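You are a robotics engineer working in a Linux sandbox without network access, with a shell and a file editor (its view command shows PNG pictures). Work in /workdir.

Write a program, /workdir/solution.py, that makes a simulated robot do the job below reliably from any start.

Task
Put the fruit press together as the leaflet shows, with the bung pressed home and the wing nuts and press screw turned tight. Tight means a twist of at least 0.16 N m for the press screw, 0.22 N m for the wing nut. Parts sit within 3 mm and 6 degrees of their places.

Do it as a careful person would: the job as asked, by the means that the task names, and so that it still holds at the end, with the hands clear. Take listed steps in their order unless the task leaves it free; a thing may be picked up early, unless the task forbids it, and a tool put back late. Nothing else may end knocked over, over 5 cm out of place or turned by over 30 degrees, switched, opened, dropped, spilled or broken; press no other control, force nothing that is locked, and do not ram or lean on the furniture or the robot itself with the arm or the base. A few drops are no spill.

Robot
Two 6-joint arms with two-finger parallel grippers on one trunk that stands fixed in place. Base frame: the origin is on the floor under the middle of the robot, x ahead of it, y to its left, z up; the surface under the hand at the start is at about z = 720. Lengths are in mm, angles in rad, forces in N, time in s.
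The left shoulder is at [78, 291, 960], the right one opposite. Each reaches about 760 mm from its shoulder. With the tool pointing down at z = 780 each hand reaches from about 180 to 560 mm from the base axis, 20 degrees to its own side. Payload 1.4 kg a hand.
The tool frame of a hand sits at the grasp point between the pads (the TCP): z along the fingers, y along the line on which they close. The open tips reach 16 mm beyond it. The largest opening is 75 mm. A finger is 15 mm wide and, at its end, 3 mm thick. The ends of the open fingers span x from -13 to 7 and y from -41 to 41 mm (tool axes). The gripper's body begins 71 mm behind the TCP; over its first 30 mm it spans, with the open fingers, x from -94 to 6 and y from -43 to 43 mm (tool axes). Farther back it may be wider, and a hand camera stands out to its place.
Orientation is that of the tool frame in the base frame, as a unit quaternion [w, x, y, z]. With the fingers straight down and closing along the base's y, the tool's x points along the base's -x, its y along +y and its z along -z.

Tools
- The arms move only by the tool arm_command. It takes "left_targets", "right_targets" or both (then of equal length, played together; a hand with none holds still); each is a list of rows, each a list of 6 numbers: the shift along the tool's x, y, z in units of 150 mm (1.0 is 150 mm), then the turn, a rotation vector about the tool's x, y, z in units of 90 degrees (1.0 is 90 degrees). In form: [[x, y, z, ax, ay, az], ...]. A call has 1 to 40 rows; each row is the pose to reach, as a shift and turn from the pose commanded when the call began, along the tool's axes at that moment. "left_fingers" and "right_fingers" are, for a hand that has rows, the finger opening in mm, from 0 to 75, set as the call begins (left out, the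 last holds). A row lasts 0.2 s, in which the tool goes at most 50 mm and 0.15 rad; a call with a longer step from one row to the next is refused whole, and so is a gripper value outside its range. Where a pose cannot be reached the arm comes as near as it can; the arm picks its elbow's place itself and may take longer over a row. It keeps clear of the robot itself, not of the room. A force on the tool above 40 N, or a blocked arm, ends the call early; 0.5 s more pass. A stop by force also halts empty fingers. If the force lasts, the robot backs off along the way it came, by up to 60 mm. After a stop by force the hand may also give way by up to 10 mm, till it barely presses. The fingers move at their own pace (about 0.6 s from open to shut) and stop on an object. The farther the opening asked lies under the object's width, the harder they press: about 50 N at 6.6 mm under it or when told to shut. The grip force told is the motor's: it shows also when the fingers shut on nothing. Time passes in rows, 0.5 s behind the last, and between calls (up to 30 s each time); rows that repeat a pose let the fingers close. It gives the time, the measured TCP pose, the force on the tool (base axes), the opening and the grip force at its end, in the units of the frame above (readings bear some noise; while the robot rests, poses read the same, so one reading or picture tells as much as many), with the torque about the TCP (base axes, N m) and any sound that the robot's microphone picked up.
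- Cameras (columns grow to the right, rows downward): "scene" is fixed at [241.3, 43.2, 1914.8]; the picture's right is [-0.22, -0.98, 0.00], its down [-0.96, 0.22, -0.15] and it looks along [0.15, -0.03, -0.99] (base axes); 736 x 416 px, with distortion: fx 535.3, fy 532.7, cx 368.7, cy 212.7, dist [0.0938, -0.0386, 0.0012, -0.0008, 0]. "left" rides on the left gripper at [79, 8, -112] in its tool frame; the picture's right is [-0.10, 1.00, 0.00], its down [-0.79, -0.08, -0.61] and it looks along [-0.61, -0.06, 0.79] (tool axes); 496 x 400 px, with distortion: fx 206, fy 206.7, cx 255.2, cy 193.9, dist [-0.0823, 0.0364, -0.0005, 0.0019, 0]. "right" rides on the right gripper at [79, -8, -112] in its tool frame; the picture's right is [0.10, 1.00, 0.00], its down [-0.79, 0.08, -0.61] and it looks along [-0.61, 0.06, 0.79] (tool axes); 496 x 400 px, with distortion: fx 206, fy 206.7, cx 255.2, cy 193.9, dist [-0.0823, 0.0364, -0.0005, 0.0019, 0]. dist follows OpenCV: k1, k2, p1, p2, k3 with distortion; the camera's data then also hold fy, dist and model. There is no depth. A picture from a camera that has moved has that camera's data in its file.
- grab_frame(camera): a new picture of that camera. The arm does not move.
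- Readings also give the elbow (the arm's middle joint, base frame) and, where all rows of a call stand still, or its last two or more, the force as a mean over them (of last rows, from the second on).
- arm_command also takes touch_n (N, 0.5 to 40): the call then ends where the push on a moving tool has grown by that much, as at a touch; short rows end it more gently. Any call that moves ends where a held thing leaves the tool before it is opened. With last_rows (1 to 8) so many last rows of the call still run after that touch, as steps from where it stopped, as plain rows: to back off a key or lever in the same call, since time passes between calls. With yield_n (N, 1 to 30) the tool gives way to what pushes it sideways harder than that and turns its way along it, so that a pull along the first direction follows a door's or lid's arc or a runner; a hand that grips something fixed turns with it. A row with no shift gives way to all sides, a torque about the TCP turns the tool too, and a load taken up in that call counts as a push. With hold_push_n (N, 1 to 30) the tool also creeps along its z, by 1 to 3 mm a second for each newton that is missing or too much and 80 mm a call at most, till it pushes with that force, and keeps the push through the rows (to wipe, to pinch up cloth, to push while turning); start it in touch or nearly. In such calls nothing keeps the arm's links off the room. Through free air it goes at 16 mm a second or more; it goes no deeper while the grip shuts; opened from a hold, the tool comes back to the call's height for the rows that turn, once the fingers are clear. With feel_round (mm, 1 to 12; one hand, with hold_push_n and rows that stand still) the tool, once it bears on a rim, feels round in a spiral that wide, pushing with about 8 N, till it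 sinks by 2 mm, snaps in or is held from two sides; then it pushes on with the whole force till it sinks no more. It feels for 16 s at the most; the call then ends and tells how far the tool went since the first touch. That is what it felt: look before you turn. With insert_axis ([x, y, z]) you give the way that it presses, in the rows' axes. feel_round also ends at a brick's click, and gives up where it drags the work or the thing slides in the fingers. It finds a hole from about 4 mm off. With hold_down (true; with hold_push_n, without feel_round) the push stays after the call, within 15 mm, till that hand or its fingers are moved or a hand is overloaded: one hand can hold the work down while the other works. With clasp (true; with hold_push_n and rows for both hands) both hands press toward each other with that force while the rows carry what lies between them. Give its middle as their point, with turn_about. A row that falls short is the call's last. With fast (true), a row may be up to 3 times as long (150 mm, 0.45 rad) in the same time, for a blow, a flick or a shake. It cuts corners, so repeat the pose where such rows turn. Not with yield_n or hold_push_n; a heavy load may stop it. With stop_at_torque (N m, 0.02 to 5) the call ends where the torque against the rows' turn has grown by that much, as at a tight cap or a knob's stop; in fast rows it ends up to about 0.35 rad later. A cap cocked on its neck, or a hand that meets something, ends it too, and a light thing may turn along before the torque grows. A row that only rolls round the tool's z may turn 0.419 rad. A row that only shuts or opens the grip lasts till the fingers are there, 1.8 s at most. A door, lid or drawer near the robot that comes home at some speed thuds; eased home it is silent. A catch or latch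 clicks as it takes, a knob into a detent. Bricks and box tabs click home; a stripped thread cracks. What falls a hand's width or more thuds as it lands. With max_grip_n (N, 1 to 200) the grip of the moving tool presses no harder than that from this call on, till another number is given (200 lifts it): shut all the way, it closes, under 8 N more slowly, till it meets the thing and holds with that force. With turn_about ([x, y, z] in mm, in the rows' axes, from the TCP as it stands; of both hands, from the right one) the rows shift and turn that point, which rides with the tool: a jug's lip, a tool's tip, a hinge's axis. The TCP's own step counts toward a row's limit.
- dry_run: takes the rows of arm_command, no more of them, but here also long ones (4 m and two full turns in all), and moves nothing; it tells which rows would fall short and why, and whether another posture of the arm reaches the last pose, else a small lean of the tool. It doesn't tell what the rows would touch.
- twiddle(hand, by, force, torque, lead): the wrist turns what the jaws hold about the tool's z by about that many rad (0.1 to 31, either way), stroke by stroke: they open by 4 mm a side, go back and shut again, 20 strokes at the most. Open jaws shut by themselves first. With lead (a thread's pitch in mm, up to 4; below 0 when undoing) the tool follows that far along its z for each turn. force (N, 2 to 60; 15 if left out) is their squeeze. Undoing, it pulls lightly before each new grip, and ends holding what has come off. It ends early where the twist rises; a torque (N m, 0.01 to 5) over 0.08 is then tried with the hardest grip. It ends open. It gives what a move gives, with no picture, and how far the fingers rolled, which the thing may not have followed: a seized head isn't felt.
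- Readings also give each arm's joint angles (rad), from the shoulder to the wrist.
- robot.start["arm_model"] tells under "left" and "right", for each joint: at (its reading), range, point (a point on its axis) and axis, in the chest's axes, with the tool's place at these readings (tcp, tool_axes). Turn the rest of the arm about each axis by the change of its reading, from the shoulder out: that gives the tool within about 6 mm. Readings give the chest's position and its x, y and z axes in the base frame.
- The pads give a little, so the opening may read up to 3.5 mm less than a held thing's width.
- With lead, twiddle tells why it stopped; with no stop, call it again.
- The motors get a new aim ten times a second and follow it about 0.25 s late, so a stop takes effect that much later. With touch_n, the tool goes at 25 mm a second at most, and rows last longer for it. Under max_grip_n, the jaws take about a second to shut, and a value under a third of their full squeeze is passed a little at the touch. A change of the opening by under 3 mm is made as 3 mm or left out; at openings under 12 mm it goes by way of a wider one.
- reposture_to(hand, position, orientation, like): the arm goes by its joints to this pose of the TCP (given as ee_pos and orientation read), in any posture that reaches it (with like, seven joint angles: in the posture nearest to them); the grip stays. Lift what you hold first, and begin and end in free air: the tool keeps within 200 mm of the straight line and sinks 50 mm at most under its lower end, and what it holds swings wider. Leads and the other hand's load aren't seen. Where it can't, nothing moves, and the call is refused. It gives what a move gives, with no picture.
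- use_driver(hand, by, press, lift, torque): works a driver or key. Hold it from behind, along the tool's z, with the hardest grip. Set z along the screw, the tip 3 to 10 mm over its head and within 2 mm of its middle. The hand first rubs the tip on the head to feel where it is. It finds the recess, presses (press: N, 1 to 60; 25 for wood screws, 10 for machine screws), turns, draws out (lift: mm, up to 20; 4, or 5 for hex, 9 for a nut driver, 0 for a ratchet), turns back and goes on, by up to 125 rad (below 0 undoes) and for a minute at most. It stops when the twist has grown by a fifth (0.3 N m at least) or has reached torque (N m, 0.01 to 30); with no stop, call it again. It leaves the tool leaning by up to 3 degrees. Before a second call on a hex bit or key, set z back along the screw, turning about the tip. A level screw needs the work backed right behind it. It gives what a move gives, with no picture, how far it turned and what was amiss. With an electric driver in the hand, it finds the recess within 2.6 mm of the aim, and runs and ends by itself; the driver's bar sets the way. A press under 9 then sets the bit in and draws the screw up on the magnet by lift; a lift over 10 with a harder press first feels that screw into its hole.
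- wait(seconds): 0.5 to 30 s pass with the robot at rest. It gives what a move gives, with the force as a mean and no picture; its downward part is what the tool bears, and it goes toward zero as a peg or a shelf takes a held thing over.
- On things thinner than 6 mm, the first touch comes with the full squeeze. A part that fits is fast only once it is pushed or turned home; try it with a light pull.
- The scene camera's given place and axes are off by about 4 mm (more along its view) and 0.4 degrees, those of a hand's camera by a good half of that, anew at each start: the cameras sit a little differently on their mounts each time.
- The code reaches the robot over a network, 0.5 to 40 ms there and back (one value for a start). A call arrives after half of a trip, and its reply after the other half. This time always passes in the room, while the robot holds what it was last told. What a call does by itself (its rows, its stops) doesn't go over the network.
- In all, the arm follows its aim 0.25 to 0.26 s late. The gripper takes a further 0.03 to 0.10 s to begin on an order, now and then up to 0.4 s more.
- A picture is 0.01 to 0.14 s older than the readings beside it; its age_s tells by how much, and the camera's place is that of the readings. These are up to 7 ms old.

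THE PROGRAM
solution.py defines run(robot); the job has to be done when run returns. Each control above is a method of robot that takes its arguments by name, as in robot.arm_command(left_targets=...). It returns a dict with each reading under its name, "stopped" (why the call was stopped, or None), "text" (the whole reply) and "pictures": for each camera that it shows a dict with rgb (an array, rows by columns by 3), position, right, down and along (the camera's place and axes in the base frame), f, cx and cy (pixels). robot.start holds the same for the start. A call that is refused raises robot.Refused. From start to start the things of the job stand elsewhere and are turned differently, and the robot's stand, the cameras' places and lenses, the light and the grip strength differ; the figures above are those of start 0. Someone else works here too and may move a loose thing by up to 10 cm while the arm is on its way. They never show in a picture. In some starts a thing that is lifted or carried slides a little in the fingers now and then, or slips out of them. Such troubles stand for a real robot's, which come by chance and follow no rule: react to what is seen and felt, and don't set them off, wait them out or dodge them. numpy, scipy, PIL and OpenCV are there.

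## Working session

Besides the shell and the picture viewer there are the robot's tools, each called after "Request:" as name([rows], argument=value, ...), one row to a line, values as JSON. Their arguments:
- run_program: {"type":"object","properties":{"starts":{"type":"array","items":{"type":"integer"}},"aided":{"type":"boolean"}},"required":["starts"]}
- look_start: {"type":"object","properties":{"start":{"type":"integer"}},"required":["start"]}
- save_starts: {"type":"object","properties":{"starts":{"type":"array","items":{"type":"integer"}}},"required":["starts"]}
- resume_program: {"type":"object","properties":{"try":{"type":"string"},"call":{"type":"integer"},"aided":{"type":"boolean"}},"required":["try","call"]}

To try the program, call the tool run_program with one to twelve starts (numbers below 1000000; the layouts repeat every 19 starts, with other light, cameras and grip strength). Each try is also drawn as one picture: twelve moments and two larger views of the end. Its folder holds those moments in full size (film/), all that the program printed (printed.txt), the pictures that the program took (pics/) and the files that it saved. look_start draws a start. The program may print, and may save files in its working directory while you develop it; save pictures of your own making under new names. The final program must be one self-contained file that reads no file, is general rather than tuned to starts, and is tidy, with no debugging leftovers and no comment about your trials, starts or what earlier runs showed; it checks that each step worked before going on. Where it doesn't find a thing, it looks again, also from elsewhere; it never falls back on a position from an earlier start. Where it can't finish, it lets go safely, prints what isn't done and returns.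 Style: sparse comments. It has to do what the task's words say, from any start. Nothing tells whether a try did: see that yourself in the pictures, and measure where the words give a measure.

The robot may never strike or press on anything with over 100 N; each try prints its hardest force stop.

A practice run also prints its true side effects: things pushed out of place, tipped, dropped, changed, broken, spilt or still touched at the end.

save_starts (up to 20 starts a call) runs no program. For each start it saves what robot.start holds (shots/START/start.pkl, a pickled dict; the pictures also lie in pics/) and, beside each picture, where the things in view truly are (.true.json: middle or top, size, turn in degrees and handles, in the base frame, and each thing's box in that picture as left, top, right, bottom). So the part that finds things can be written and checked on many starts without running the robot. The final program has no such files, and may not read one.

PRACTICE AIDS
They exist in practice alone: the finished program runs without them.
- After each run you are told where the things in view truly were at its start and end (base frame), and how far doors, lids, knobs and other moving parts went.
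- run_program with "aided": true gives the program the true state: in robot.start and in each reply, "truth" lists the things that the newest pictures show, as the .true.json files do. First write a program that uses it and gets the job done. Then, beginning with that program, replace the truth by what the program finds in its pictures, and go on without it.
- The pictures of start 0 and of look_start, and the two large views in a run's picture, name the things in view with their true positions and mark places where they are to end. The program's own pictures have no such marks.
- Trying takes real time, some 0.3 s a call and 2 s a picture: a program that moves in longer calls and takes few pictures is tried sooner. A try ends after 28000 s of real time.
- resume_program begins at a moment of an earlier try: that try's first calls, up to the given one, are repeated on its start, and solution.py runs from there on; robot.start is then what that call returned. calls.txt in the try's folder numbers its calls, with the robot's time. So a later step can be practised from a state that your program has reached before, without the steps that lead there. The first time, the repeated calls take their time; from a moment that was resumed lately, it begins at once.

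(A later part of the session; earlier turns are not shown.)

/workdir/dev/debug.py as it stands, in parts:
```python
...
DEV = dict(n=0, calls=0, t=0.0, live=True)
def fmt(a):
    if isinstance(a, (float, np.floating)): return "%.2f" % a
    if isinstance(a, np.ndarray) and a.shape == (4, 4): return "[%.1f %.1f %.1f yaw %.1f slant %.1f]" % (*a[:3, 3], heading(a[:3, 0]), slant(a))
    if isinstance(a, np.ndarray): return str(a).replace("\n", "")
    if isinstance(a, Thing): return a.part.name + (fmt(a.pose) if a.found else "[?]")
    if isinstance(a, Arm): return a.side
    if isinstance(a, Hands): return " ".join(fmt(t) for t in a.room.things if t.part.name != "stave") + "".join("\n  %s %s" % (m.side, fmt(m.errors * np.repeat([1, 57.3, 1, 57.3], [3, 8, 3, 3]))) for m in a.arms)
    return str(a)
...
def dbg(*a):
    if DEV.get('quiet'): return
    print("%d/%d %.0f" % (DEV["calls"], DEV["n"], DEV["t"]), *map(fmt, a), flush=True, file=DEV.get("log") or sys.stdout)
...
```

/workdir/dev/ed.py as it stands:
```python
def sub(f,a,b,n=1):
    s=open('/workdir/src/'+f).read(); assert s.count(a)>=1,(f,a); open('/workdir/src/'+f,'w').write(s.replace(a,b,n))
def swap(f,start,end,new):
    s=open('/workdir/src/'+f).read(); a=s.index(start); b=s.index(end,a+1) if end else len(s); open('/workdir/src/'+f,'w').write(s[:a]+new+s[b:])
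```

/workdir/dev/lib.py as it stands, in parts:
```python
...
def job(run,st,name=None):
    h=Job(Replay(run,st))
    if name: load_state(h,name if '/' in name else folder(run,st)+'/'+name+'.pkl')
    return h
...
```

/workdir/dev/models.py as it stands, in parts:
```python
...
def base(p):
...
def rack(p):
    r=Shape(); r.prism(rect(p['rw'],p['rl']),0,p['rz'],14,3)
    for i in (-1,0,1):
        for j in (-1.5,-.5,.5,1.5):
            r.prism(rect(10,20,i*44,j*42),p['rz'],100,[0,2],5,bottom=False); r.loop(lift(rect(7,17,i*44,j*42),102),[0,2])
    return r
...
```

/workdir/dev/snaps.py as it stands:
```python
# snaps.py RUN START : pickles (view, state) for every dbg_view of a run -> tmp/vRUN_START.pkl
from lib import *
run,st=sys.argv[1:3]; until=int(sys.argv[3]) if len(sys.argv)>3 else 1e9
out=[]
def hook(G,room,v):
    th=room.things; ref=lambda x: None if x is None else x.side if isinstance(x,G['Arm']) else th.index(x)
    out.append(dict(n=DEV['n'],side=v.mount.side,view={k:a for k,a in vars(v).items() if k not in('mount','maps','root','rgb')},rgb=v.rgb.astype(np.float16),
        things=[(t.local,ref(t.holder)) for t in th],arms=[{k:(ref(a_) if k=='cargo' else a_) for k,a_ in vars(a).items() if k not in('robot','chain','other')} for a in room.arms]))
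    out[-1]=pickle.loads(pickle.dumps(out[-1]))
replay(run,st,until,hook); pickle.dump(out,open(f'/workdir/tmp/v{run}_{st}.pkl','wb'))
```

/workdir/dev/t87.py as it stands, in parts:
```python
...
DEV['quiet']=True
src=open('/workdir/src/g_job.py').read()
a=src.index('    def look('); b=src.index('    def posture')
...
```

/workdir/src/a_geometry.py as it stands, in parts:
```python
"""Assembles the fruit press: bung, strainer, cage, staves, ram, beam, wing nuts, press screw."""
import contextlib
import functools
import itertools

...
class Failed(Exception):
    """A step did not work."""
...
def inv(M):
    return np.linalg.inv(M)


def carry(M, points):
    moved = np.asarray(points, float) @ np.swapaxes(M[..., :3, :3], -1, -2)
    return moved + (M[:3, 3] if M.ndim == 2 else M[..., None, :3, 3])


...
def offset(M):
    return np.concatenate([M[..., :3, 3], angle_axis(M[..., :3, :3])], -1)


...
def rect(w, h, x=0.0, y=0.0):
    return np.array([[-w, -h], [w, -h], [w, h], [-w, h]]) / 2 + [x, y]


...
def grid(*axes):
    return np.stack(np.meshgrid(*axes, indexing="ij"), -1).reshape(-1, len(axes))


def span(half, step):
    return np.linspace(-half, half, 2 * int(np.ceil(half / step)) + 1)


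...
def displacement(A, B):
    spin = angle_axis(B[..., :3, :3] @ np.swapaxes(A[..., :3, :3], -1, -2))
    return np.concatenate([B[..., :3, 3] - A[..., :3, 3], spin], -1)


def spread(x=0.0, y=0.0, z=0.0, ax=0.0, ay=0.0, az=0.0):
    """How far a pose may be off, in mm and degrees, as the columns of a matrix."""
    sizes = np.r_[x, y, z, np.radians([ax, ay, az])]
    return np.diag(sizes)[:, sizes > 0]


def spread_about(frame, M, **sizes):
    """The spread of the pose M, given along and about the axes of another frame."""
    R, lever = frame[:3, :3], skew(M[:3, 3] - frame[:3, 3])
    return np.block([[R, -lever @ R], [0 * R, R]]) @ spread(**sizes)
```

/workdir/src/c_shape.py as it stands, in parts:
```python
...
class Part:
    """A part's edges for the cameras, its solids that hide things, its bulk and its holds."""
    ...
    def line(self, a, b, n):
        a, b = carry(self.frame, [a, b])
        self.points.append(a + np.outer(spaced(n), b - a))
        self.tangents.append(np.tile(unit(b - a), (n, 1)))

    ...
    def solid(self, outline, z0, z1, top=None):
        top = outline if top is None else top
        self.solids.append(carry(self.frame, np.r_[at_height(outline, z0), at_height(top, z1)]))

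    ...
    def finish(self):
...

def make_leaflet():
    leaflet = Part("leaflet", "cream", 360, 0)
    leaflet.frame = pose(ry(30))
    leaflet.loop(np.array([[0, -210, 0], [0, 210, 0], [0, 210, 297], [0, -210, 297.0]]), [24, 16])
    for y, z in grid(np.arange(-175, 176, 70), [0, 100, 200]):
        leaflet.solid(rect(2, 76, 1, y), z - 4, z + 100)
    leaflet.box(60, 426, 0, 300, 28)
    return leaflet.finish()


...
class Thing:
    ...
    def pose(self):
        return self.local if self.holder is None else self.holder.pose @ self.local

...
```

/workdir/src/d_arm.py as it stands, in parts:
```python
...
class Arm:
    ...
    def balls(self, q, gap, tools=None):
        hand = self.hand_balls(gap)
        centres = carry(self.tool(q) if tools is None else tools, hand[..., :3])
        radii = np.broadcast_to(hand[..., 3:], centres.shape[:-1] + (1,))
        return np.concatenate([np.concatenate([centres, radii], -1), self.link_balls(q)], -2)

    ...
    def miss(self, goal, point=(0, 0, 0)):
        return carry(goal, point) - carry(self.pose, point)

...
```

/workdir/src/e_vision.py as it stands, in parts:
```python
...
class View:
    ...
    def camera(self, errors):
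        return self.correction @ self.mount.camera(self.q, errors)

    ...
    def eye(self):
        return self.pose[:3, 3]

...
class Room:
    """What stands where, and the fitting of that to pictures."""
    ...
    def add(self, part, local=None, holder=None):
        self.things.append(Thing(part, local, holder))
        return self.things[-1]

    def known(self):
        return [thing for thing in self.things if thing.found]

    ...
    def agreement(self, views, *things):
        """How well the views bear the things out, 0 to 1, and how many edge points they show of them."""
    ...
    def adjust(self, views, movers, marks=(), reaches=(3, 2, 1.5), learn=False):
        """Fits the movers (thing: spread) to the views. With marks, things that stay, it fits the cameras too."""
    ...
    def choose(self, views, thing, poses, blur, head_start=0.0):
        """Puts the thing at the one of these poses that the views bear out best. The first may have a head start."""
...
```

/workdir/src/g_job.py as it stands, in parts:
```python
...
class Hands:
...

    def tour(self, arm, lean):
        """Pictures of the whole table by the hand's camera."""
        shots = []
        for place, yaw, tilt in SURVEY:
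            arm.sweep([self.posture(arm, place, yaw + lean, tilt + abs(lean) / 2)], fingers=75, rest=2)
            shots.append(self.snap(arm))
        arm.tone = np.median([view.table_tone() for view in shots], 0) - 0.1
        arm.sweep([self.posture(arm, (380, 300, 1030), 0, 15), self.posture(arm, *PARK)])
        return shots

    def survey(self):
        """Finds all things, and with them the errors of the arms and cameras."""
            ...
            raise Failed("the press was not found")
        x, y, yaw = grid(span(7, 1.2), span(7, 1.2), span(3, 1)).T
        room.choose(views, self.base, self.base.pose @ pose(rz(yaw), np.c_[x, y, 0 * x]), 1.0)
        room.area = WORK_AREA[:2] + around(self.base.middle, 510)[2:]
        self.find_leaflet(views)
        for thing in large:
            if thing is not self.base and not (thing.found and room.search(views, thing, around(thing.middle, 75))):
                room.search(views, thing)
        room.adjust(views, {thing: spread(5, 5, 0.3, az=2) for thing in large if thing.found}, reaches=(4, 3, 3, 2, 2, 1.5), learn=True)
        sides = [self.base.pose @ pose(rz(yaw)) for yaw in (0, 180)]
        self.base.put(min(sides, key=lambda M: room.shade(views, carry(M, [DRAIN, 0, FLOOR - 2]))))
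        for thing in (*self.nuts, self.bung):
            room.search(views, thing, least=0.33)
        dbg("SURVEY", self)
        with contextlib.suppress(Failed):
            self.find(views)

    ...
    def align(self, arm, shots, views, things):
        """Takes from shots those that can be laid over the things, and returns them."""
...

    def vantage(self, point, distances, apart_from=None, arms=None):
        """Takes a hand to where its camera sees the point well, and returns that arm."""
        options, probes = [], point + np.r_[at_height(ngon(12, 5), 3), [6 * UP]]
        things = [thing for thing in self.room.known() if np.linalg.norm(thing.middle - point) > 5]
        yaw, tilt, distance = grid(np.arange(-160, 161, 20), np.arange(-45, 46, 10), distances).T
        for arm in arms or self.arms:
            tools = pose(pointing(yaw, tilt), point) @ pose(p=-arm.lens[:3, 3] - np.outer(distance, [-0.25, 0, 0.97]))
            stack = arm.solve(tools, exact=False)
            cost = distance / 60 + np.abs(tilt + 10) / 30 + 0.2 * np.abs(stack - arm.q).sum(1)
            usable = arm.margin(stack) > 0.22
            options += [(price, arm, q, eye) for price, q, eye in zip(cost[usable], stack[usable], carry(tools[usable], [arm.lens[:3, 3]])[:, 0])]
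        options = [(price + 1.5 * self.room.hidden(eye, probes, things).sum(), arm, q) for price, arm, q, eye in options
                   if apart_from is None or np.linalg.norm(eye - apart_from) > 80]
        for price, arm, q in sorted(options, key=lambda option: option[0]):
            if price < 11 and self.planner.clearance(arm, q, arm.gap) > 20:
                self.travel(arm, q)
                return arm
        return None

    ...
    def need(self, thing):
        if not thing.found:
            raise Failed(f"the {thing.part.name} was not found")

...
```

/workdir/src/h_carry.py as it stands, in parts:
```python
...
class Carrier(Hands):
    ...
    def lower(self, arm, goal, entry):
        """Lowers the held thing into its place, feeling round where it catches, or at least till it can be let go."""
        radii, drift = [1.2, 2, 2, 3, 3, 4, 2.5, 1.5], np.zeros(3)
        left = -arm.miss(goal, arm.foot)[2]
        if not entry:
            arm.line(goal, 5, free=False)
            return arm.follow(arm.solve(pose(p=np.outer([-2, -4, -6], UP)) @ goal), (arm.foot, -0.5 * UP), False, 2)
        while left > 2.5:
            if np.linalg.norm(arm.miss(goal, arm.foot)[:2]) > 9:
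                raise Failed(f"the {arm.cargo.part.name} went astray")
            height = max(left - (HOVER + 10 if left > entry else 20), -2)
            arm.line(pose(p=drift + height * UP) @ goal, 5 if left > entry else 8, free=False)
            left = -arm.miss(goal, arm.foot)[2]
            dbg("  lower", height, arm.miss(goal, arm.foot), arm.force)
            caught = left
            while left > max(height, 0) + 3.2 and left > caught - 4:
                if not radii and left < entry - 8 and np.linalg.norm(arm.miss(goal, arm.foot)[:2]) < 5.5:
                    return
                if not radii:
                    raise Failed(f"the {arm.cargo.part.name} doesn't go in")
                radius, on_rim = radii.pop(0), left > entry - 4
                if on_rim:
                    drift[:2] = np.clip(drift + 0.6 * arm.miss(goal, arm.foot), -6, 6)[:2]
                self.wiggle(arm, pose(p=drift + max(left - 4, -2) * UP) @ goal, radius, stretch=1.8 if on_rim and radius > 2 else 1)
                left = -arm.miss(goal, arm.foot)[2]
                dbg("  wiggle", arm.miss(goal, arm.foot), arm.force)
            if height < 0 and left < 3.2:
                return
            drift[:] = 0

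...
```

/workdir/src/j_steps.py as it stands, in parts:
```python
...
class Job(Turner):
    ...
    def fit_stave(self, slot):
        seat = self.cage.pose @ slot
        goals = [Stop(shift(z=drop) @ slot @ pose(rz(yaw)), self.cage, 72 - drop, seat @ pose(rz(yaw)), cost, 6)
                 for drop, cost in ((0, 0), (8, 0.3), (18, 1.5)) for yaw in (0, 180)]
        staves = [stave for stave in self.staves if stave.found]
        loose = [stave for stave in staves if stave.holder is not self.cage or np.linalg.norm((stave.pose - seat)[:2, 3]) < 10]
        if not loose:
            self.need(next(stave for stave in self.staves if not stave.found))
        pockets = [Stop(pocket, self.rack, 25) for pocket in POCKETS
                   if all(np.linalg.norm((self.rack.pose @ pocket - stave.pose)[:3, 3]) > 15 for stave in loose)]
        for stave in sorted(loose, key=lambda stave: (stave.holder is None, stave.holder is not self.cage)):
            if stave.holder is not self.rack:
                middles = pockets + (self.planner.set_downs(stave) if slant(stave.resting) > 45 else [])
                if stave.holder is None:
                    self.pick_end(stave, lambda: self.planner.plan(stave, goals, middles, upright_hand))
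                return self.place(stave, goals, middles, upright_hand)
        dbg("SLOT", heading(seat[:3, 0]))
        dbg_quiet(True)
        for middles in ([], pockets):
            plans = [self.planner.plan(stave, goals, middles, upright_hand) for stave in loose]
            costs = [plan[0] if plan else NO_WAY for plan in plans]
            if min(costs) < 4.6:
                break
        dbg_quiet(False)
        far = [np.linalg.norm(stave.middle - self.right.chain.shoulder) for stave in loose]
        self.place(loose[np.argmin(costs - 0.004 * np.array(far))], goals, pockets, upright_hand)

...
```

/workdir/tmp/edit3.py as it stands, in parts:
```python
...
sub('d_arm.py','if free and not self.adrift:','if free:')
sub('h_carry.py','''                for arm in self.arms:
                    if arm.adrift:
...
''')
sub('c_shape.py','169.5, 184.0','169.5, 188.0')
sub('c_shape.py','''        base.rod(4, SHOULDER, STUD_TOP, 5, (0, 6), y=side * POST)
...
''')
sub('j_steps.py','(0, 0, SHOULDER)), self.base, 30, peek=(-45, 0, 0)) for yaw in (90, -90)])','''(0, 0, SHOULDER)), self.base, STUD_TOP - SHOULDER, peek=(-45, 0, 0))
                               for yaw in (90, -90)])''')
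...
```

```bash
cd /workdir; cp -r src tmp/src_067; cat > tmp/e.py <<'E'
from ed import *
sub('a_geometry.py','import contextlib\n','import contextlib\nimport copy\n')
sub('c_shape.py','''def make_leaflet():''','''def make_fingers():
    """The outline of the open fingers as the hand's camera sees it, in the tool frame."""
    fingers = Part("fingers", "black", 180, 0)
    fingers.solid(rect(100, 86, -44), -101, -71)
    for side in ([1, 1, 1], [1, -1, 1]):
        for a, b, n in (((8, 38.9, 12.5), (8, 42.3, -6.2), 6), ((8.7, 42.1, -12.4), (10.3, 52.8, -42.4), 8),
                        ((-15.4, 37.2, 0.4), (-44.5, 38.5, -37.1), 10), ((-5.4, 37.4, 12.7), (-13.7, 37.3, 2.7), 4),
                        ((-5.2, 37, 13.4), (6.9, 39, 17.7), 2)):
            fingers.line(np.multiply(a, side), np.multiply(b, side), n)
    return fingers.finish()


def make_leaflet():''')
sub('g_job.py','''    def tour(self, arm, lean):''','''    def find_lens(self, arm, shots):
        """Learns how the camera sits on the hand from where it shows the open fingers."""
        room, views = Room([]), [copy.copy(view) for view in shots]
        fingers = room.add(make_fingers(), np.eye(4))
        for view in views:
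            view.pose, view.balls = arm.lens, view.balls[:0]
        room.choose(views, fingers, pose(p=grid(span(7, 1), span(7, 1), span(12, 2)) @ arm.lens[:3, :3].T), 1.0)
        room.adjust(views, {fingers: spread(3, 3, 3)}, reaches=(2.5, 1.5, 1.5))
        dbg("lens", arm, offset(inv(fingers.pose @ arm.lens) @ arm.lens)[:3], *room.agreement(views, fingers))
        if room.agreement(views, fingers)[0] > 0.6:
            left = spread_about(inv(arm.lens), np.eye(4), x=0.35, y=0.35, z=0.35, ax=0.18, ay=0.18, az=0.18)
            arm.errors[11:], arm.doubt[11:, 11:] = offset(inv(fingers.pose @ arm.lens) @ arm.lens), left @ left.T

    def tour(self, arm, lean):''')
sub('g_job.py','''        arm.tone = np.median(''','''        self.find_lens(arm, shots)
        arm.tone = np.median(''')
E
PYTHONPATH=dev python3 tmp/e.py
cd dev; cat > t105.py <<'E'
from lib import *
import json
class Done(BaseException): pass
def stop(s,*a): raise Done
Hands.find=stop
runs=[(65,s) for s in range(39,45)]+[(66,s) for s in range(45,51)]+[(67,s) for s in range(51,57)]
for run,st in runs[int(sys.argv[1])::2]:
    old=job(run,st,'survey'); h=job(run,st); DEV['log']=io.StringIO()
    try: h.survey()
    except Done: pass
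    L=DEV['log'].getvalue().split('\n'); DEV['log']=None
    print(st,'|'.join(l.split('lens')[1] for l in L if 'lens' in l))
    by=min((110,60,10,-40),key=lambda y:abs(y-h.base.pose[1,3]))
    for n,j in (('old',old),('new',h)):
        print('  ',n,'base',j.base.pose[:2,3]-[495,by],'rack',j.rack.pose[:2,3]-[540,by-255],*[np.r_[a.errors[11:14],np.degrees(a.errors[14:])] for a in j.arms],[t.part.name for t in j.room.things if not t.found])
    if st==56: print('\n'.join(l for l in L if 'align' in l))
    sys.stdout.flush()
E
(python3 t105.py 0 > ../tmp/o0.txt 2>&1 & python3 t105.py 1 > ../tmp/o1.txt 2>&1; wait); cat ../tmp/o0.txt ../tmp/o1.txt; grep align ../runs/067_start56/log.txt
```

```text
39  left [-0.25  0.65  1.67] 0.95 300| right [ 1.18 -0.97  3.25] 0.91 300
   old base [-0.11 -1.4 ] rack [-0.51 -1.97] [ 0.62  1.52  2.94 -0.02  0.01 -0.01] [ 0.86 -0.41  1.88 -0.14  0.14  0.08] []
   new base [-0.16 -1.  ] rack [-0.37 -1.53] [-0.09  0.86  1.94 -0.    0.01 -0.03] [ 0.84 -1.33  3.21 -0.15  0.16  0.09] []
41  left [ 1.23 -0.89 -0.2 ] 0.86 300| right [ 3.69 -0.39  2.37] 0.97 300
   old base [-0.04  0.23] rack [ 1.   -0.11] [ 1.79  0.32  0.51 -0.01  0.03  0.  ] [ 3.66 -0.16  1.32 -0.18  0.1   0.03] []
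   new base [-0.39  0.23] rack [ 0.84 -0.08] [ 1.29 -0.74 -0.04 -0.01  0.03  0.  ] [ 3.61 -0.86  2.32 -0.2   0.09  0.04] []
43  left [0.85 2.36 3.56] 0.86 300| right [-0.05 -0.46 -3.1 ] 0.93 300
   old base [-1.36  0.71] rack [-0.91  0.53] [ 0.96  1.12  3.26 -0.12  0.07  0.06] [-0.2  -0.37 -2.51 -0.06  0.02  0.04] []
   new base [-1.31  0.36] rack [-1.04  0.16] [ 0.73  1.97  3.57 -0.13  0.07  0.08] [-0.16 -0.57 -3.1  -0.07  0.03  0.06] []
45  left [ 0.03 -0.18  0.28] 0.95 300| right [ 0.69 -1.06  0.79] 0.93 300
   old base [-0.99  0.79] rack [-0.48  0.54] [ 1.08 -1.84  0.77 -0.09 -0.09 -0.09] [ 0.38  0.23 -0.84  0.07 -0.06 -0.07] []
   new base [-0.88  0.71] rack [-0.37  0.45] [ 0.44 -0.63  0.27 -0.12 -0.11 -0.12] [ 0.85 -0.76  0.7   0.11 -0.08 -0.08] []
47  left [1.13 1.35 2.34] 0.97 300| right [ 1.73 -1.18  3.68] 0.94 300
   old base [-0.01  0.71] rack [1.06 0.62] [ 2.08  1.3   2.28 -0.1  -0.05 -0.07] [ 1.83 -1.21  3.02 -0.28 -0.11 -0.1 ] []
   new base [0.32 0.56] rack [1.35 0.48] [ 1.45  1.13  2.41 -0.11 -0.06 -0.08] [ 1.88 -2.09  3.63 -0.34 -0.08 -0.03] []
49  left [-0.9   0.26 -0.92] 0.92 300| right [ 3.33 -2.07  1.39] 0.96 300
   old base [ 0.56 -0.25] rack [ 0.58 -0.7 ] [ 0.59 -0.5   1.12 -0.12  0.03  0.01] [ 2.7  -1.96  0.2  -0.08  0.13  0.06] []
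   new base [ 0.14 -0.41] rack [ 0.33 -0.82] [-0.77  0.01 -0.7  -0.13  0.06 -0.02] [ 3.06 -2.42  1.29 -0.11  0.12  0.09] []
51  left [ 1.25 -0.23 -0.8 ] 0.85 300| right [ 0.53 -2.84  1.9 ] 0.91 300
   old base [ 0.41 -0.3 ] rack [ 0.87 -0.56] [1.57 0.13 1.25 0.06 0.12 0.08] [ 0.06 -0.94  0.4   0.02  0.07  0.03] []
   new base [-0.27 -0.05] rack [ 0.35 -0.28] [ 1.08  0.09 -0.54  0.08  0.13  0.08] [ 0.33 -2.69  1.89  0.04  0.07  0.03] []
53  left [-0.54  0.35 -1.57] 0.84 300| right [ 1.31  0.65 -4.35] 0.94 300
   old base [0.59 0.01] rack [ 0.37 -0.35] [ 1.47  0.61  0.02 -0.06  0.04  0.02] [ 0.94 -0.59 -3.15 -0.03  0.   -0.02] []
   new base [-0.18 -0.54] rack [-0.37 -0.92] [-0.43  0.36 -1.38 -0.06  0.08  0.02] [ 1.3   0.47 -4.4  -0.05 -0.01 -0.02] []
55  left [ 0.04 -0.49 -2.1 ] 0.83 300| right [ 1.87 -0.82  1.05] 0.94 300
   old base [-1.68  1.31] rack [-1.35  1.07] [ 1.16 -1.03 -2.39  0.1  -0.11 -0.1 ] [ 0.99 -0.87  0.27 -0.02  0.09  0.05] []
   new base [-1.26  0.88] rack [-0.98  0.62] [ 0.43 -0.33 -2.22  0.11 -0.11 -0.11] [ 1.6  -0.94  0.99 -0.02  0.08  0.07] ['bung']
40  left [-0.35  1.86 -2.14] 0.95 300| right [ 0.49 -0.    2.78] 0.94 300
   old base [-0.59  0.4 ] rack [-1.04 -0.02] [ 1.93  1.16 -1.39  0.13 -0.15 -0.16] [-0.96  1.58  1.13  0.02  0.07  0.05] []
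   new base [-0.78  0.14] rack [-1.35 -0.23] [ 0.4   2.19 -2.14  0.15 -0.16 -0.22] [0.05 0.29 2.78 0.07 0.09 0.08] []
42  left [ 0.96 -0.04 -6.02] 0.92 300| right [-0.18 -1.29 -2.17] 0.89 300
   old base [ 1.36 -0.  ] rack [ 1.92 -0.27] [ 1.6   0.2  -2.8   0.18  0.   -0.03] [ 0.38 -1.3  -2.33 -0.08 -0.04 -0.03] []
   new base [ 0.49 -0.01] rack [ 1.27 -0.26] [ 1.18  0.61 -5.78  0.2  -0.01 -0.06] [-0.02 -1.55 -2.25 -0.1  -0.04 -0.03] []
44  left [-0.2   0.54  0.95] 0.94 300| right [-0.03 -1.25 -1.27] 0.93 300
   old base [0.08 0.59] rack [0.42 0.17] [ 0.3  -0.1   0.71 -0.02 -0.   -0.  ] [ 0.46 -1.08 -0.83  0.04 -0.12 -0.09] []
   new base [0.09 0.18] rack [ 0.3  -0.26] [-0.13  0.42  0.92 -0.02  0.   -0.01] [ 0.34 -1.13 -1.24  0.05 -0.14 -0.1 ] []
46  left [0.24 1.94 3.46] 0.91 300| right [ 3.07 -0.72  0.22] 0.98 300
   old base [-0.72  0.09] rack [-0.8  -0.35] [ 1.35  0.76  3.33 -0.08 -0.02 -0.05] [ 2.23 -1.07  0.62 -0.08  0.03 -0.01] []
   new base [-0.72 -0.2 ] rack [-0.9  -0.65] [ 0.47  1.64  3.48 -0.09 -0.02 -0.07] [ 2.99 -0.96  0.26 -0.1   0.    0.01] []
48  left [ 1.36 -0.55 -3.56] 0.88 300| right [ 0.66  2.42 -1.45] 0.94 300
   old base [ 1.29 -0.94] rack [ 1.58 -1.27] [ 2.87 -0.85 -1.   -0.04  0.03 -0.01] [ 1.06  0.92 -0.47 -0.14  0.01 -0.  ] []
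   new base [ 0.44 -1.37] rack [ 0.9  -1.68] [ 1.58 -0.56 -3.34 -0.05  0.04 -0.03] [ 0.73  1.97 -1.47 -0.17  0.   -0.01] []
50  left [ 2.33 -1.97  4.34] 0.93 300| right [-1.84  1.2  -0.98] 0.90 300
   old base [-1.26  0.11] rack [-1.68 -0.48] [ 3.47 -0.19  3.97 -0.11 -0.03 -0.09] [-1.14  0.78 -0.73 -0.05 -0.06 -0.02] []
   new base [-1.46 -0.31] rack [-1.85 -0.89] [ 2.75 -2.02  4.55 -0.09 -0.06 -0.13] [-1.7   1.06 -1.01 -0.06 -0.04 -0.03] []
52  left [-0.23  0.92 -1.4 ] 0.88 300| right [ 1.34  1.25 -2.27] 0.95 300
   old base [-0.62 -0.13] rack [-0.68 -0.64] [-0.18  1.2  -0.13  0.   -0.07 -0.05] [ 1.04 -0.11 -0.97 -0.05 -0.02 -0.04] []
   new base [-1.16  0.17] rack [-1.11 -0.31] [ 0.    1.02 -1.3  -0.01 -0.09 -0.06] [ 1.39  1.06 -2.24 -0.07 -0.03 -0.03] []
54  left [-0.25  0.4  -1.49] 0.93 300| right [-1.23 -0.75 -4.01] 0.91 300
   old base [-0.16  0.11] rack [-0.13 -0.19] [-0.15 -0.17  0.03  0.   -0.03 -0.02] [-1.71 -1.48 -3.08 -0.08  0.05  0.07] []
   new base [-0.64  0.22] rack [-0.58 -0.07] [-0.15  0.41 -1.37 -0.01 -0.03 -0.03] [-1.52 -1.03 -4.04 -0.1   0.08  0.09] []
56  left [ 0.75  2.38 -0.85] 0.90 300| right [-1.49 -0.64 -1.88] 0.91 300
   old base [ 1.58 -1.93] rack [ 1.43 -2.64] [ 1.67  0.94  0.54 -0.01  0.   -0.02] [-6.48  4.23 -0.21 -0.02  0.14  0.21] []
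   new base [-0.76 -1.11] rack [-1.6  -1.84] [ 0.99  2.36 -0.77  0.   -0.02 -0.04] [-1.66 -1.21 -1.86 -0.29 -0.01  0.03] []
25/11 38   align left 0.58 [0.45 0.67 0.71 0.78 0.  ] [258. 237.  97.  95.   0.]
25/11 38   align left 0.60 [0.48 0.64 0.8  0.83 0.  ] [273. 245.  99.  94.   0.]
25/11 38   align left 0.54 [0.53 0.63 0.58 0.   0.16] [296. 317.  64.   0.  34.]
25/11 38   align left 0.43 [0.36 0.71 0.   0.   0.18] [300. 157.   0.   0.  41.]
25/11 38   align left 0.37 [0.37 0.   0.59 0.   0.38] [213.   0.  47.   0.  55.]
25/11 38   align right 0.51 [0.36 0.42 0.76 0.89 0.  ] [226. 130.  99.  88.   0.]
25/11 38   align right 0.53 [0.57 0.47 0.44 0.   0.77] [283.  31.  62.   0.  54.]
25/11 38   align right 0.50 [0.28 0.69 0.81 0.   0.  ] [301. 307.  70.   0.   0.]
25/11 38   align right 0.57 [0.62 0.52 0.84 0.75 0.  ] [297. 232.  52.   9.   0.]
25/11 38   align right 0.47 [0.53 0.34 0.4  0.   0.62] [276.  52.  28.   0.  45.]
25/11 38   align left 0.63 [0.64 0.88 0.7  0.61 0.   0.   0.32] [302.  70. 157. 122.   0.   0.  35.]
25/11 38   align left 0.69 [0.62 0.9  0.   0.78 0.81 0.   0.79] [214.  46.   0. 148.  47.   0.  55.]
25/11 38   align left 0.58 [0.45 0.66 0.71 0.77 0.  ] [259. 236.  97.  95.   0.]
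25/11 38   align left 0.61 [0.51 0.65 0.76 0.83 0.  ] [273. 244.  99.  95.   0.]
25/11 38   align left 0.54 [0.38 0.7  0.77 0.   0.39] [295. 322.  65.   0.  36.]
25/11 38   align left 0.44 [0.37 0.71 0.   0.   0.27] [300. 157.   0.   0.  42.]
25/11 38   align left 0.32 [0.35 0.   0.31 0.   0.38] [214.   0.  48.   0.  55.]
25/11 38   align right 0.50 [0.32 0.47 0.76 0.9  0.  ] [226. 127.  99.  87.   0.]
25/11 38   align right 0.56 [0.64 0.39 0.34 0.   0.83] [282.  29.  61.   0.  54.]
25/11 38   align right 0.52 [0.29 0.71 0.88 0.   0.  ] [301. 307.  70.   0.   0.]
25/11 38   align right 0.57 [0.62 0.52 0.82 0.75 0.  ] [297. 232.  52.   9.   0.]
25/11 38   align right 0.50 [0.54 0.34 0.41 0.   0.81] [276.  52.  27.   0.  45.]
25/11 38   align left 0.69 [0.62 0.9  0.7  0.88 0.   0.   0.66] [302.  69. 156. 122.   0.   0.  38.]
25/11 38   align left 0.69 [0.62 0.89 0.   0.81 0.7  0.   0.79] [214.  46.   0. 148.  47.   0.  55.]
```

```bash
cd /workdir; diff -r tmp/src_067 src; grep -n 'SURVEY' -A3 runs/067_start56/log.txt | cut -c1-900; grep -n 'SURVEY' runs/067_start55/log.txt | cut -c1-900; grep -n 'FIND' runs/067_start55/log.txt | head -5
```

```text
diff -r tmp/src_067/a_geometry.py src/a_geometry.py
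2a3
> import copy
diff -r tmp/src_067/c_shape.py src/c_shape.py
154a155,166
> def make_fingers():
>     """The outline of the open fingers as the hand's camera sees it, in the tool frame."""
>     fingers = Part("fingers", "black", 180, 0)
>     fingers.solid(rect(100, 86, -44), -101, -71)
>     for side in ([1, 1, 1], [1, -1, 1]):
>         for a, b, n in (((8, 38.9, 12.5), (8, 42.3, -6.2), 6), ((8.7, 42.1, -12.4), (10.3, 52.8, -42.4), 8),
>                         ((-15.4, 37.2, 0.4), (-44.5, 38.5, -37.1), 10), ((-5.4, 37.4, 12.7), (-13.7, 37.3, 2.7), 4),
>                         ((-5.2, 37, 13.4), (6.9, 39, 17.7), 2)):
>             fingers.line(np.multiply(a, side), np.multiply(b, side), n)
>     return fingers.finish()
> 
> 
diff -r tmp/src_067/g_job.py src/g_job.py
82a83,95
>     def find_lens(self, arm, shots):
>         """Learns how the camera sits on the hand from where it shows the open fingers."""
>         room, views = Room([]), [copy.copy(view) for view in shots]
>         fingers = room.add(make_fingers(), np.eye(4))
>         for view in views:
>             view.pose, view.balls = arm.lens, view.balls[:0]
>         room.choose(views, fingers, pose(p=grid(span(7, 1), span(7, 1), span(12, 2)) @ arm.lens[:3, :3].T), 1.0)
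>         room.adjust(views, {fingers: spread(3, 3, 3)}, reaches=(2.5, 1.5, 1.5))
>         dbg("lens", arm, offset(inv(fingers.pose @ arm.lens) @ arm.lens)[:3], *room.agreement(views, fingers))
>         if room.agreement(views, fingers)[0] > 0.6:
>             left = spread_about(inv(arm.lens), np.eye(4), x=0.35, y=0.35, z=0.35, ax=0.18, ay=0.18, az=0.18)
>             arm.errors[11:], arm.doubt[11:, 11:] = offset(inv(fingers.pose @ arm.lens) @ arm.lens), left @ left.T
> 
88a102
>         self.find_lens(arm, shots)
99:25/11 38 SURVEY base[496.6 -41.9 720.5 yaw -0.1 slant 0.0] rack[541.4 -297.6 720.6 yaw -0.1 slant 0.0] basket cage[517.4 284.2 720.0 yaw 32.6 slant 0.0] cross beam[368.0 -159.0 720.5 yaw 86.7 slant 0.0] press ram[342.6 140.9 719.8 yaw -1.8 slant 0.0] strainer disc[321.0 337.3 720.3 yaw 0.0 slant 0.0] block[391.0 -372.4 719.9 yaw 0.2 slant 0.0] bung[?] leaflet[670.4 140.5 720.0 yaw -3.2 slant 0.0] wing nut[314.2 -422.5 728.9 yaw 20.7 slant 90.0] wing nut[452.1 74.6 728.6 yaw -29.2 slant 90.0] press screw[391.0 -372.4 723.9 yaw 90.2 slant 0.0]
100-  left [ 7.8  -0.42 -0.74 -0.02 -0.92  0.18  0.27 -0.07  1.22 -1.16 -2.    1.67  0.94  0.54 -0.01  0.   -0.02]
101-  right [19.65  6.83 -6.09 -0.64 -0.75  0.19  0.44  0.39  5.4   1.2  -2.81 -6.48  4.23 -0.21 -0.02  0.14  0.21]
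102-27/12 72   alike [35.8  34.45 35.95 35.92]
71:25/11 40 SURVEY base[493.3 61.3 719.6 yaw 0.1 slant 0.0] rack[538.6 -193.9 720.5 yaw 0.1 slant 0.0] basket cage[525.8 245.8 719.9 yaw 131.4 slant 0.0] cross beam[365.0 13.3 720.6 yaw 95.2 slant 0.0] press ram[345.2 201.4 719.8 yaw -1.7 slant 0.0] strainer disc[382.1 474.3 720.3 yaw -5.9 slant 0.0] block[388.5 -269.2 719.4 yaw 0.3 slant 0.0] bung[589.2 69.6 729.1 yaw 169.3 slant 89.8] leaflet[672.9 192.0 720.0 yaw 6.0 slant 0.0] wing nut[389.1 -161.4 728.7 yaw 151.5 slant 90.0] wing nut[489.5 -349.1 728.5 yaw -56.9 slant 89.9] press screw[388.5 -269.2 723.4 yaw 90.3 slant 0.0]
128:58/19 125 FIND? bung[259.0 -26.2 729.0 yaw -177.1 slant 90.0] 0.51
137:60/20 130 FIND bung[?]
144:61/21 130 FIND? bung[618.3 -15.6 729.1 yaw 166.3 slant 89.8] 0.45
149:63/22 134 FIND bung[622.7 -9.6 729.0 yaw -164.7 slant 90.0]
165:84/25 178 FIND? bung[384.6 328.6 729.0 yaw -127.2 slant 90.0] 0.67
```

```bash
cd /workdir/dev; cat > t106.py <<'E'
from lib import *
class Done(BaseException): pass
def stop(s,views=()):
    for v in views: print('  ',v.mount.side,'%.2f'%s.room.agreement([v],*[t for t in s.room.known() if t is not s.leaflet])[0],'base %.2f'%s.room.agreement([v],s.base)[0], displacement(v.camera(v.mount.errors),v.pose)*np.repeat([1,57.3],3))
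    raise Done
Hands.find=stop
run,st=int(sys.argv[1]),int(sys.argv[2])
h=job(run,st); DEV['log']=io.StringIO()
try: h.survey()
except Done: pass
print(fmt(h).split('\n',1)[1])
E
(python3 t106.py 67 56 > ../tmp/o0.txt 2>&1 & python3 t106.py 67 54 > ../tmp/o1.txt 2>&1; wait); cat ../tmp/o0.txt ../tmp/o1.txt; for s in 51 52 53 54 55; do grep -A2 SURVEY ../runs/067_start$s/log.txt | tail -2; done; grep camera ../runs/067_start56/log.txt | awk 'NR%12==0' | cut -c1-90
```

```text
   scene 0.64 base 0.57 [ 0.  0.  0.  0. -0.  0.]
   scene 0.63 base 0.60 [-0. -0. -0. -0.  0. -0.]
   left 0.75 base 0.67 [-0.59 -0.18  0.34  0.01  0.03 -0.12]
   left 0.73 base 0.66 [-0.05  0.93  0.87 -0.11 -0.01 -0.01]
   left 0.67 base 0.63 [ 0.68  0.56 -0.11 -0.06  0.03  0.08]
   right 0.34 base 0.30 [ 0.35  1.26  0.33  0.1  -0.03  0.07]
   right 0.71 base 0.66 [-0.17 -0.94 -0.23 -0.24  0.03  0.05]
   right 0.29 base 0.30 [-0.16  1.08 -0.73  0.02  0.01  0.17]
   right 0.66 base 0.65 [-0.52 -0.8   0.2   0.11  0.11 -0.15]
   right 0.69 base 0.63 [ 0.24 -0.51  0.45  0.04 -0.08 -0.1 ]
   left 0.70 base 0.68 [ 0.27 -0.63 -0.75  0.04 -0.03  0.01]
   left 0.66 base 0.65 [-0.03 -0.6  -0.48  0.03 -0.09  0.09]
  left [ 6.35  1.51 -2.06 -0.04 -0.92  0.09  0.26  0.04  1.09 -1.14 -2.07  0.99  2.36 -0.77  0.   -0.02 -0.04]
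  right [22.61  4.36 -4.15 -0.29 -0.47  0.27  0.23  0.21  5.77  1.32 -2.56 -1.66 -1.21 -1.86 -0.29 -0.01  0.03]
   scene 0.67 base 0.55 [-0. -0.  0. -0.  0. -0.]
   scene 0.67 base 0.55 [ 0.  0.  0.  0. -0. -0.]
   left 0.73 base 0.62 [ 0.05 -0.11  0.22  0.01 -0.01  0.01]
   left 0.60 base 0.56 [ 0.13  0.28  0.21 -0.04 -0.    0.05]
   left 0.67 base 0.69 [ 0.42 -0.54 -0.33  0.07 -0.03 -0.03]
   left 0.71 base 0.63 [-0.1   0.76  0.19 -0.07  0.02 -0.  ]
   left 0.67 base 0.66 [-0.4  -0.32 -0.43  0.02 -0.01 -0.  ]
   right 0.65 base 0.59 [ 0.48 -0.87 -0.81  0.11 -0.01 -0.03]
   right 0.66 base 0.62 [-0.26  0.25  0.14 -0.05  0.01 -0.02]
   right 0.70 base 0.75 [-0.36  0.49 -0.28 -0.01 -0.07  0.01]
   right 0.73 base 0.68 [-0.    0.72  0.18 -0.09 -0.01  0.06]
   right 0.67 base 0.56 [ 0.05 -0.49  0.67  0.04  0.01 -0.03]
  left [ 3.16  3.07 -1.91  0.17 -0.91  0.22  0.19  0.08  0.61 -1.48  0.06 -0.15  0.41 -1.37 -0.01 -0.03 -0.03]
  right [ 1.26  1.93 -1.41 -0.   -0.98  0.32  0.24  0.15  0.45  1.08 -0.77 -1.52 -1.03 -4.04 -0.1   0.08  0.09]
  left [-2.18 -2.68  0.32  0.02 -0.75 -0.17  0.05  0.05 -0.4   0.92 -1.98  1.57  0.13  1.25  0.06  0.12  0.08]
  right [18.45 -0.46 -4.7  -0.2  -0.68  0.06  0.17  0.09  4.19 -0.48 -3.25  0.06 -0.94  0.4   0.02  0.07  0.03]
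  left [-8.17 -4.48  1.75  0.08 -0.88 -0.27  0.09  0.07 -1.62  1.96 -1.11 -0.18  1.2  -0.13  0.   -0.07 -0.05]
  right [-12.37   0.18   1.82  -0.15  -0.58  -0.18   0.04  -0.01  -2.96  -0.95  -1.88   1.04  -0.11  -0.97  -0.05  -0.02  -0.04]
  left [-2.45  0.9   0.62  0.17 -0.82  0.67  0.1   0.01 -0.63 -2.65 -2.76  1.47  0.61  0.02 -0.06  0.04  0.02]
  right [-1.63  2.16  1.05 -0.01 -0.68 -0.21  0.05  0.01 -0.26 -0.2  -2.28  0.94 -0.59 -3.15 -0.03  0.   -0.02]
  left [ 3.31  3.2  -1.03  0.16 -0.94  0.22  0.17  0.04  0.68 -1.49  0.06 -0.15 -0.17  0.03  0.   -0.03 -0.02]
  right [ 1.46  1.82 -0.82  0.   -1.01  0.33  0.22  0.12  0.5   1.05 -0.76 -1.71 -1.48 -3.08 -0.08  0.05  0.07]
  left [ 5.61 -0.05 -1.34 -0.02 -0.84  0.07  0.05  0.07  1.49  0.   -0.44  1.16 -1.03 -2.39  0.1  -0.11 -0.1 ]
  right [ 9.39 -4.17 -3.35 -0.01 -0.94 -0.5   0.12  0.15  2.41 -3.09 -0.94  0.99 -0.87  0.27 -0.02  0.09  0.05]
126/28 246   camera [-2.01 -2.53 -2.03] [ 0.13  0.1  -0.18] 37.48 61.48 {}
185/40 340   camera [-2.96 -3.61 -2.41] [-0.2   0.24 -0.48] 193.31 193.31 basket cage[496.
238/52 428   camera [ 0.34 -0.1   0.2 ] [0.   0.04 0.01] 54.79 179.87 rack[536.1 -301.3 72
315/64 589   camera [ 0.13  0.14 -2.71] [0.03 0.3  0.02] 190.72 231.95 rack[533.7 -298.5 7
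431/98 834   camera [ 0.04  0.3  -2.3 ] [0.08 0.07 0.04] 56.22 91.24 rack[537.9 -298.9 721
553/132 1087   camera [-2.47 -6.34 -2.53] [-0.18  0.29 -0.19] 111.97 274.65 basket cage[49
695/182 1417   camera [-0.13 -3.5  -1.45] [0.06 0.15 0.3 ] 236.96 256.16 rack[544.1 -295.0
775/201 1578   camera [ 1.36  1.33 -2.64] [0.09 0.25 0.26] 156.05 214.58 rack[544.1 -297.4
837/213 1681   camera [-0.38  0.83 -1.54] [ 0.1   0.19 -0.08] 227.48 226.28 rack[541.6 -29
```

```bash
cd /workdir; cat > tmp/e.py <<'E'
from ed import *
sub('g_job.py','''        room.adjust(views, {thing: spread(5, 5, 0.3, az=2) for thing in large if thing.found}, reaches=(4, 3, 3, 2, 2, 1.5), learn=True)
''','''        self.calibrate(views, [thing for thing in large if thing.found])
''')
sub('g_job.py','''    def vantage(self, point,''','''    def calibrate(self, views, things):
        """Fits things, arms and cameras to the views. Those that fit badly are laid over anew, or left out."""
        room, movers = self.room, {thing: spread(5, 5, 0.3, az=2) for thing in things}
        for again in (True, False):
            room.adjust(views, movers, things, reaches=(4, 3, 2, 1.5))
            for arm in self.arms:
                fits = {view: room.agreement([view], *things)[0] for view in views if view.mount is arm}
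                poor = [view for view in fits if fits[view] < 0.7 * max(fits.values())]
                dbg("  fits", arm, np.array(list(fits.values())), len(poor))
                views[:] = [view for view in views if view not in poor]
                if poor and again:
                    views += self.align(arm, poor, views, things)
        room.adjust(views, movers, reaches=(3, 2, 2, 1.5), learn=True)

    def vantage(self, point,''')
sub('h_carry.py','''                if not radii and left < entry - 8 and np.linalg.norm(arm.miss(goal, arm.foot)[:2]) < 5.5:
                    return
''','''                slid = max(carry(arm.pose, arm.held_as[:3, 3])[2] - arm.cargo.pose[2, 3], 0)
                deep = left + slid < entry - max(8, entry / 4)
                if not radii and deep and np.linalg.norm(arm.miss(goal, arm.foot)[:2]) < 5.5:
                    return
''')
sub('j_steps.py','''        if not loose:
            self.need(next(stave for stave in self.staves if not stave.found))
''','''        if not loose:
            raise Failed("a stave was not found")
''')
E
PYTHONPATH=dev python3 tmp/e.py; cd dev; sed -i "s/^print(fmt(h).*/print('\\\\n'.join(l for l in DEV['log'].getvalue().split('\\\\n') if 'fits' in l)); print(fmt(h).split('\\\\n',1)[1])/" t106.py
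(python3 t106.py 67 56 > ../tmp/o0.txt 2>&1 & python3 t106.py 67 51 > ../tmp/o1.txt 2>&1; wait); cat ../tmp/o0.txt ../tmp/o1.txt; grep -c . ../runs/06[4-7]_start*/log.txt >/dev/null; cat > t107.py <<'E'
import re,glob
# how deep things were when let go after 8 wiggles
for d in sorted(glob.glob('/workdir/runs/05[3-9]_start*')+glob.glob('/workdir/runs/06[0-7]_start*')):
    try: L=[l for l in open(d+'/log.txt').read().split('\n') if 'camera' not in l and 'weigh' not in l]
    except: continue
    n=0
    for i,l in enumerate(L):
        if 'settled' in l: n=0
        if 'wiggle' in l:
            n+=1
            if n==8: print(d[-11:],l[:60],'|',L[i+1][:70],'|',L[min(i+4,len(L)-1)][:50])
E
python3 t107.py
```

```text
   scene 0.64 base 0.55 [ 0.  0.  0.  0. -0.  0.]
   scene 0.63 base 0.61 [-0. -0. -0. -0.  0. -0.]
   left 0.75 base 0.66 [-0.58 -0.16  0.32  0.02  0.04 -0.12]
   left 0.73 base 0.66 [-0.04  0.95  0.82 -0.1  -0.01 -0.02]
   left 0.66 base 0.62 [ 0.6   0.66 -0.   -0.07  0.02  0.08]
   right 0.71 base 0.66 [ 0.41  0.2  -0.55 -0.03 -0.01  0.13]
   right 0.66 base 0.65 [-0.05 -0.5  -0.6   0.1   0.03 -0.1 ]
   right 0.69 base 0.63 [ 0.27 -0.21  0.2   0.01 -0.12 -0.07]
   left 0.70 base 0.68 [ 0.29 -0.7  -0.81  0.03 -0.02  0.02]
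   left 0.66 base 0.65 [-0.02 -0.66 -0.43  0.03 -0.08  0.09]
   right 0.75 base 0.76 [-0.9   0.2   0.19 -0.08  0.03  0.01]
   right 0.75 base 0.71 [-0.01  0.38  0.57 -0.05  0.02  0.05]
25/11 38   fits left [0.75 0.75 0.77 0.77 0.78] 0
25/11 38   fits right [0.36 0.81 0.31 0.7  0.75] 2
25/11 38   fits left [0.75 0.75 0.76 0.77 0.78] 0
25/11 38   fits right [0.81 0.7  0.75 0.77 0.79] 0
  left [ 6.05  1.63 -1.75 -0.01 -0.9   0.09  0.27  0.05  1.08 -1.15 -2.09  1.01  2.39 -0.78  0.01 -0.02 -0.05]
  right [24.59  2.6  -6.68 -0.27 -0.98  0.45  0.16  0.25  6.28  1.32 -2.23 -1.37 -0.86 -1.94 -0.1  -0.03 -0.04]
   scene 0.64 base 0.46 [-0.  0. -0.  0.  0.  0.]
   scene 0.66 base 0.50 [ 0. -0.  0. -0. -0. -0.]
   left 0.72 base 0.67 [-0.32  0.77  0.28  0.06  0.04 -0.04]
   left 0.66 base 0.65 [ 0.51 -0.05  0.05 -0.04  0.    0.06]
   left 0.65 base 0.61 [-0.19  0.14 -0.14 -0.    0.    0.04]
   left 0.66 base 0.67 [ 0.49  0.1   0.36  0.03 -0.   -0.03]
   left 0.71 base 0.70 [-0.49 -0.83 -0.63 -0.02 -0.04  0.01]
   right 0.57 base 0.54 [-0.09 -0.62 -0.03  0.03  0.02  0.05]
   right 0.58 base 0.50 [-0.38  0.31 -0.   -0.03  0.03  0.02]
   right 0.61 base 0.50 [-0.06  0.42  0.39 -0.01 -0.02  0.08]
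   right 0.62 base 0.53 [ 0.54  0.5  -0.45 -0.04 -0.02 -0.05]
   right 0.65 base 0.52 [ 0.06 -0.74  0.14  0.03 -0.02 -0.09]
25/11 41   fits left [0.78 0.77 0.72 0.76 0.81] 0
25/11 41   fits right [0.57 0.63 0.68 0.7  0.68] 0
25/11 41   fits left [0.77 0.78 0.72 0.76 0.81] 0
25/11 41   fits right [0.6  0.63 0.67 0.7  0.68] 0
  left [-2.13 -2.31 -0.34  0.01 -0.72 -0.14  0.08  0.06 -0.5   0.91 -1.98  1.09  0.07 -0.55  0.07  0.13  0.09]
  right [18.17 -0.4  -2.84 -0.19 -0.7   0.11  0.17  0.05  4.21 -0.47 -3.24  0.32 -2.67  1.89  0.04  0.08  0.04]
053_start13 342/70 618   wiggle [ 1.03 -2.94 -8.56] [-2.4 -3.8  2.7] | 346/71 622 PLACED stave[442.0 124.3 745.8 yaw -15.2 slant 0.5] [-0.03  | 347/71 624 SAVE 10 staves
053_start18 259/52 462   wiggle [ -0.11   5.08 -49.63] [ 0.8 -1.7  1.7] | 263/53 466 PLACED stave[441.2 -55.5 745.9 yaw -164.8 slant 0.3] [ 0.12 | 264/53 468 SAVE 6 staves
053_start18 291/57 530   wiggle [  0.79  -2.07 -58.36] [-3.  -3.9  1.3] | 291/57 530 FAILED the stave doesn't go in | 296/59 535   in hand [-0.12  0.24  0.14  0.06  0.4
/053_start5 378/73 622   wiggle [  0.53   1.67 -11.37] [ 0.3 -1.   3.8] | 382/74 626 PLACED stave[439.9 24.1 746.7 yaw -14.9 slant 0.5] [ 0.05   | 383/74 628 SAVE 10 staves
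055_start25 323/69 585   wiggle [ -1.39   0.52 -63.47] [ 0.1 -1.4  4.4] | 323/69 585 FAILED the stave doesn't go in | 328/71 590   in hand [-0.19 -0.12 -0.01 -0.01 -0.2
055_start25 340/71 629   wiggle [ -0.4   -0.02 -62.98] [-1.5 -2.1  1.6] | 340/71 629 FAILED the stave doesn't go in | 345/73 634   in hand [ 0.03  0.11  0.07  0.06  0.5
055_start25 358/73 674   wiggle [ -0.75  -1.   -62.16] [ 0.2 -1.8  3.6] | 358/73 674 FAILED the stave doesn't go in | 363/75 679   in hand [ 0.14 -0.02 -0.06 -0.2  -0.3
055_start25 375/75 718   wiggle [ -0.88   0.64 -63.18] [ 0.3 -0.4  3.4] | 375/75 718 FAILED the stave doesn't go in | 383/76 732   try stave[397.2 -263.5 725.0 yaw 93.2
055_start27 144/31 300   wiggle [-0.33 -0.82 -6.22] [ 0.8 -1.7 -0.9] | 148/32 304 PLACED basket cage[495.4 110.2 745.8 yaw 90.0 slant 0.2] [- | 149/32 306 SAVE 2 basket cage
056_start23 572/124 964   wiggle [  1.37  -2.36 -48.58] [ 2.6 -1.   1.8] | 576/125 967 PLACED press ram[494.9 11.6 766.2 yaw 0.1 slant 0.7] [ 0.3 | 579/126 973   ram at [-1.42  5.39 -0.06] 0.72 62 c
056_start26 512/107 862   wiggle [ -0.43  -0.35 -46.69] [ 2.1 -1.3  0.4] | 516/108 865 PLACED press ram[492.0 63.0 764.2 yaw 0.1 slant 1.0] [-0.4 | 519/109 872   ram at [-1.76  2.53 -0.06] 0.81 61 c
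056_start30 293/57 551   wiggle [  0.08  -2.91 -59.91] [2.2 3.7 3.6] | 293/57 551 FAILED the stave doesn't go in  | 298/59 556   in hand [ 0.02  0.21  0.5  -0.01  0.2
058_start38 138/27 270   wiggle [-5.03  4.8  -7.56] [ 2.5 -3.3 -0.6] | 139/27 272   lower -2 [-5.99  5.15 -6.41] [-1.6 -1.9  2.8] | 143/28 275   hits 130.51 146.95
061_start10 147/36 303   wiggle [  1.33   0.11 -16.17] [ 1.9 -1.2  1.2] | 147/36 303 FAILED the basket cage doesn't go in  | 150/37 306     guess [ 3.49  0.17  7.1  -0.68  0. 
066_start50 222/52 405   wiggle [-3.62 -2.66 -4.25] [2.3 2.  1.8] | 226/53 408 PLACED stave[454.3 -29.5 746.2 yaw 44.9 slant 0.4] [ 0.08 - | 227/53 411 SAVE 4 staves
067_start56 287/60 528   wiggle [  1.53   0.39 -63.04] [3.2 3.  3. ] | 287/60 528 FAILED the stave doesn't go in  | 290/61 532     guess [ 1.81 -0.14  2.06  0.21  0.0
067_start56 308/62 578   wiggle [ 2.54 -1.39 -7.62] [1.5 3.8 1.8] | 312/63 581 PLACED stave[511.1 12.1 746.4 yaw -105.4 slant 0.3] [ 0.09  | 313/63 584 SAVE 7 staves
067_start56 372/72 699   wiggle [  0.82  -0.36 -50.11] [-1.7  0.1  0.5] | 376/73 703 PLACED stave[550.5 -56.6 746.0 yaw 165.0 slant 1.0] [ 0.08  | 376/73 703 FAILED the stave is not seated 
067_start56 486/106 933   wiggle [ 2.92  2.05 -7.53] [1.5 2.  2.2] | 490/107 936 PLACED stave[442.4 -27.4 746.3 yaw -15.1 slant 0.6] [-0.12 | 490/107 936 FAILED the stave is not seated 
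067_start56 567/133 1128   wiggle [ -1.12  -0.4  -52.85] [1.8 2.1 4.8] | 571/134 1131 PLACED stave[442.5 -27.4 746.4 yaw -15.1 slant 0.4] [ 0.0 | 571/134 1131 FAILED the stave is not seated 
067_start56 686/179 1404   wiggle [ -1.63   2.52 -12.8 ] [-3.7 -1.   4.4 | 690/180 1407 PLACED stave[442.5 -27.4 746.6 yaw 164.9 slant 0.3] [-0.0 | 691/180 1410 SAVE 10 staves
067_start56 719/184 1474   wiggle [  1.23  -3.49 -60.97] [3.2 3.  3.3] | 719/184 1474 FAILED the stave doesn't go in  | 721/185 1476   try stave[657.3 67.6 720.0 yaw 107.
```

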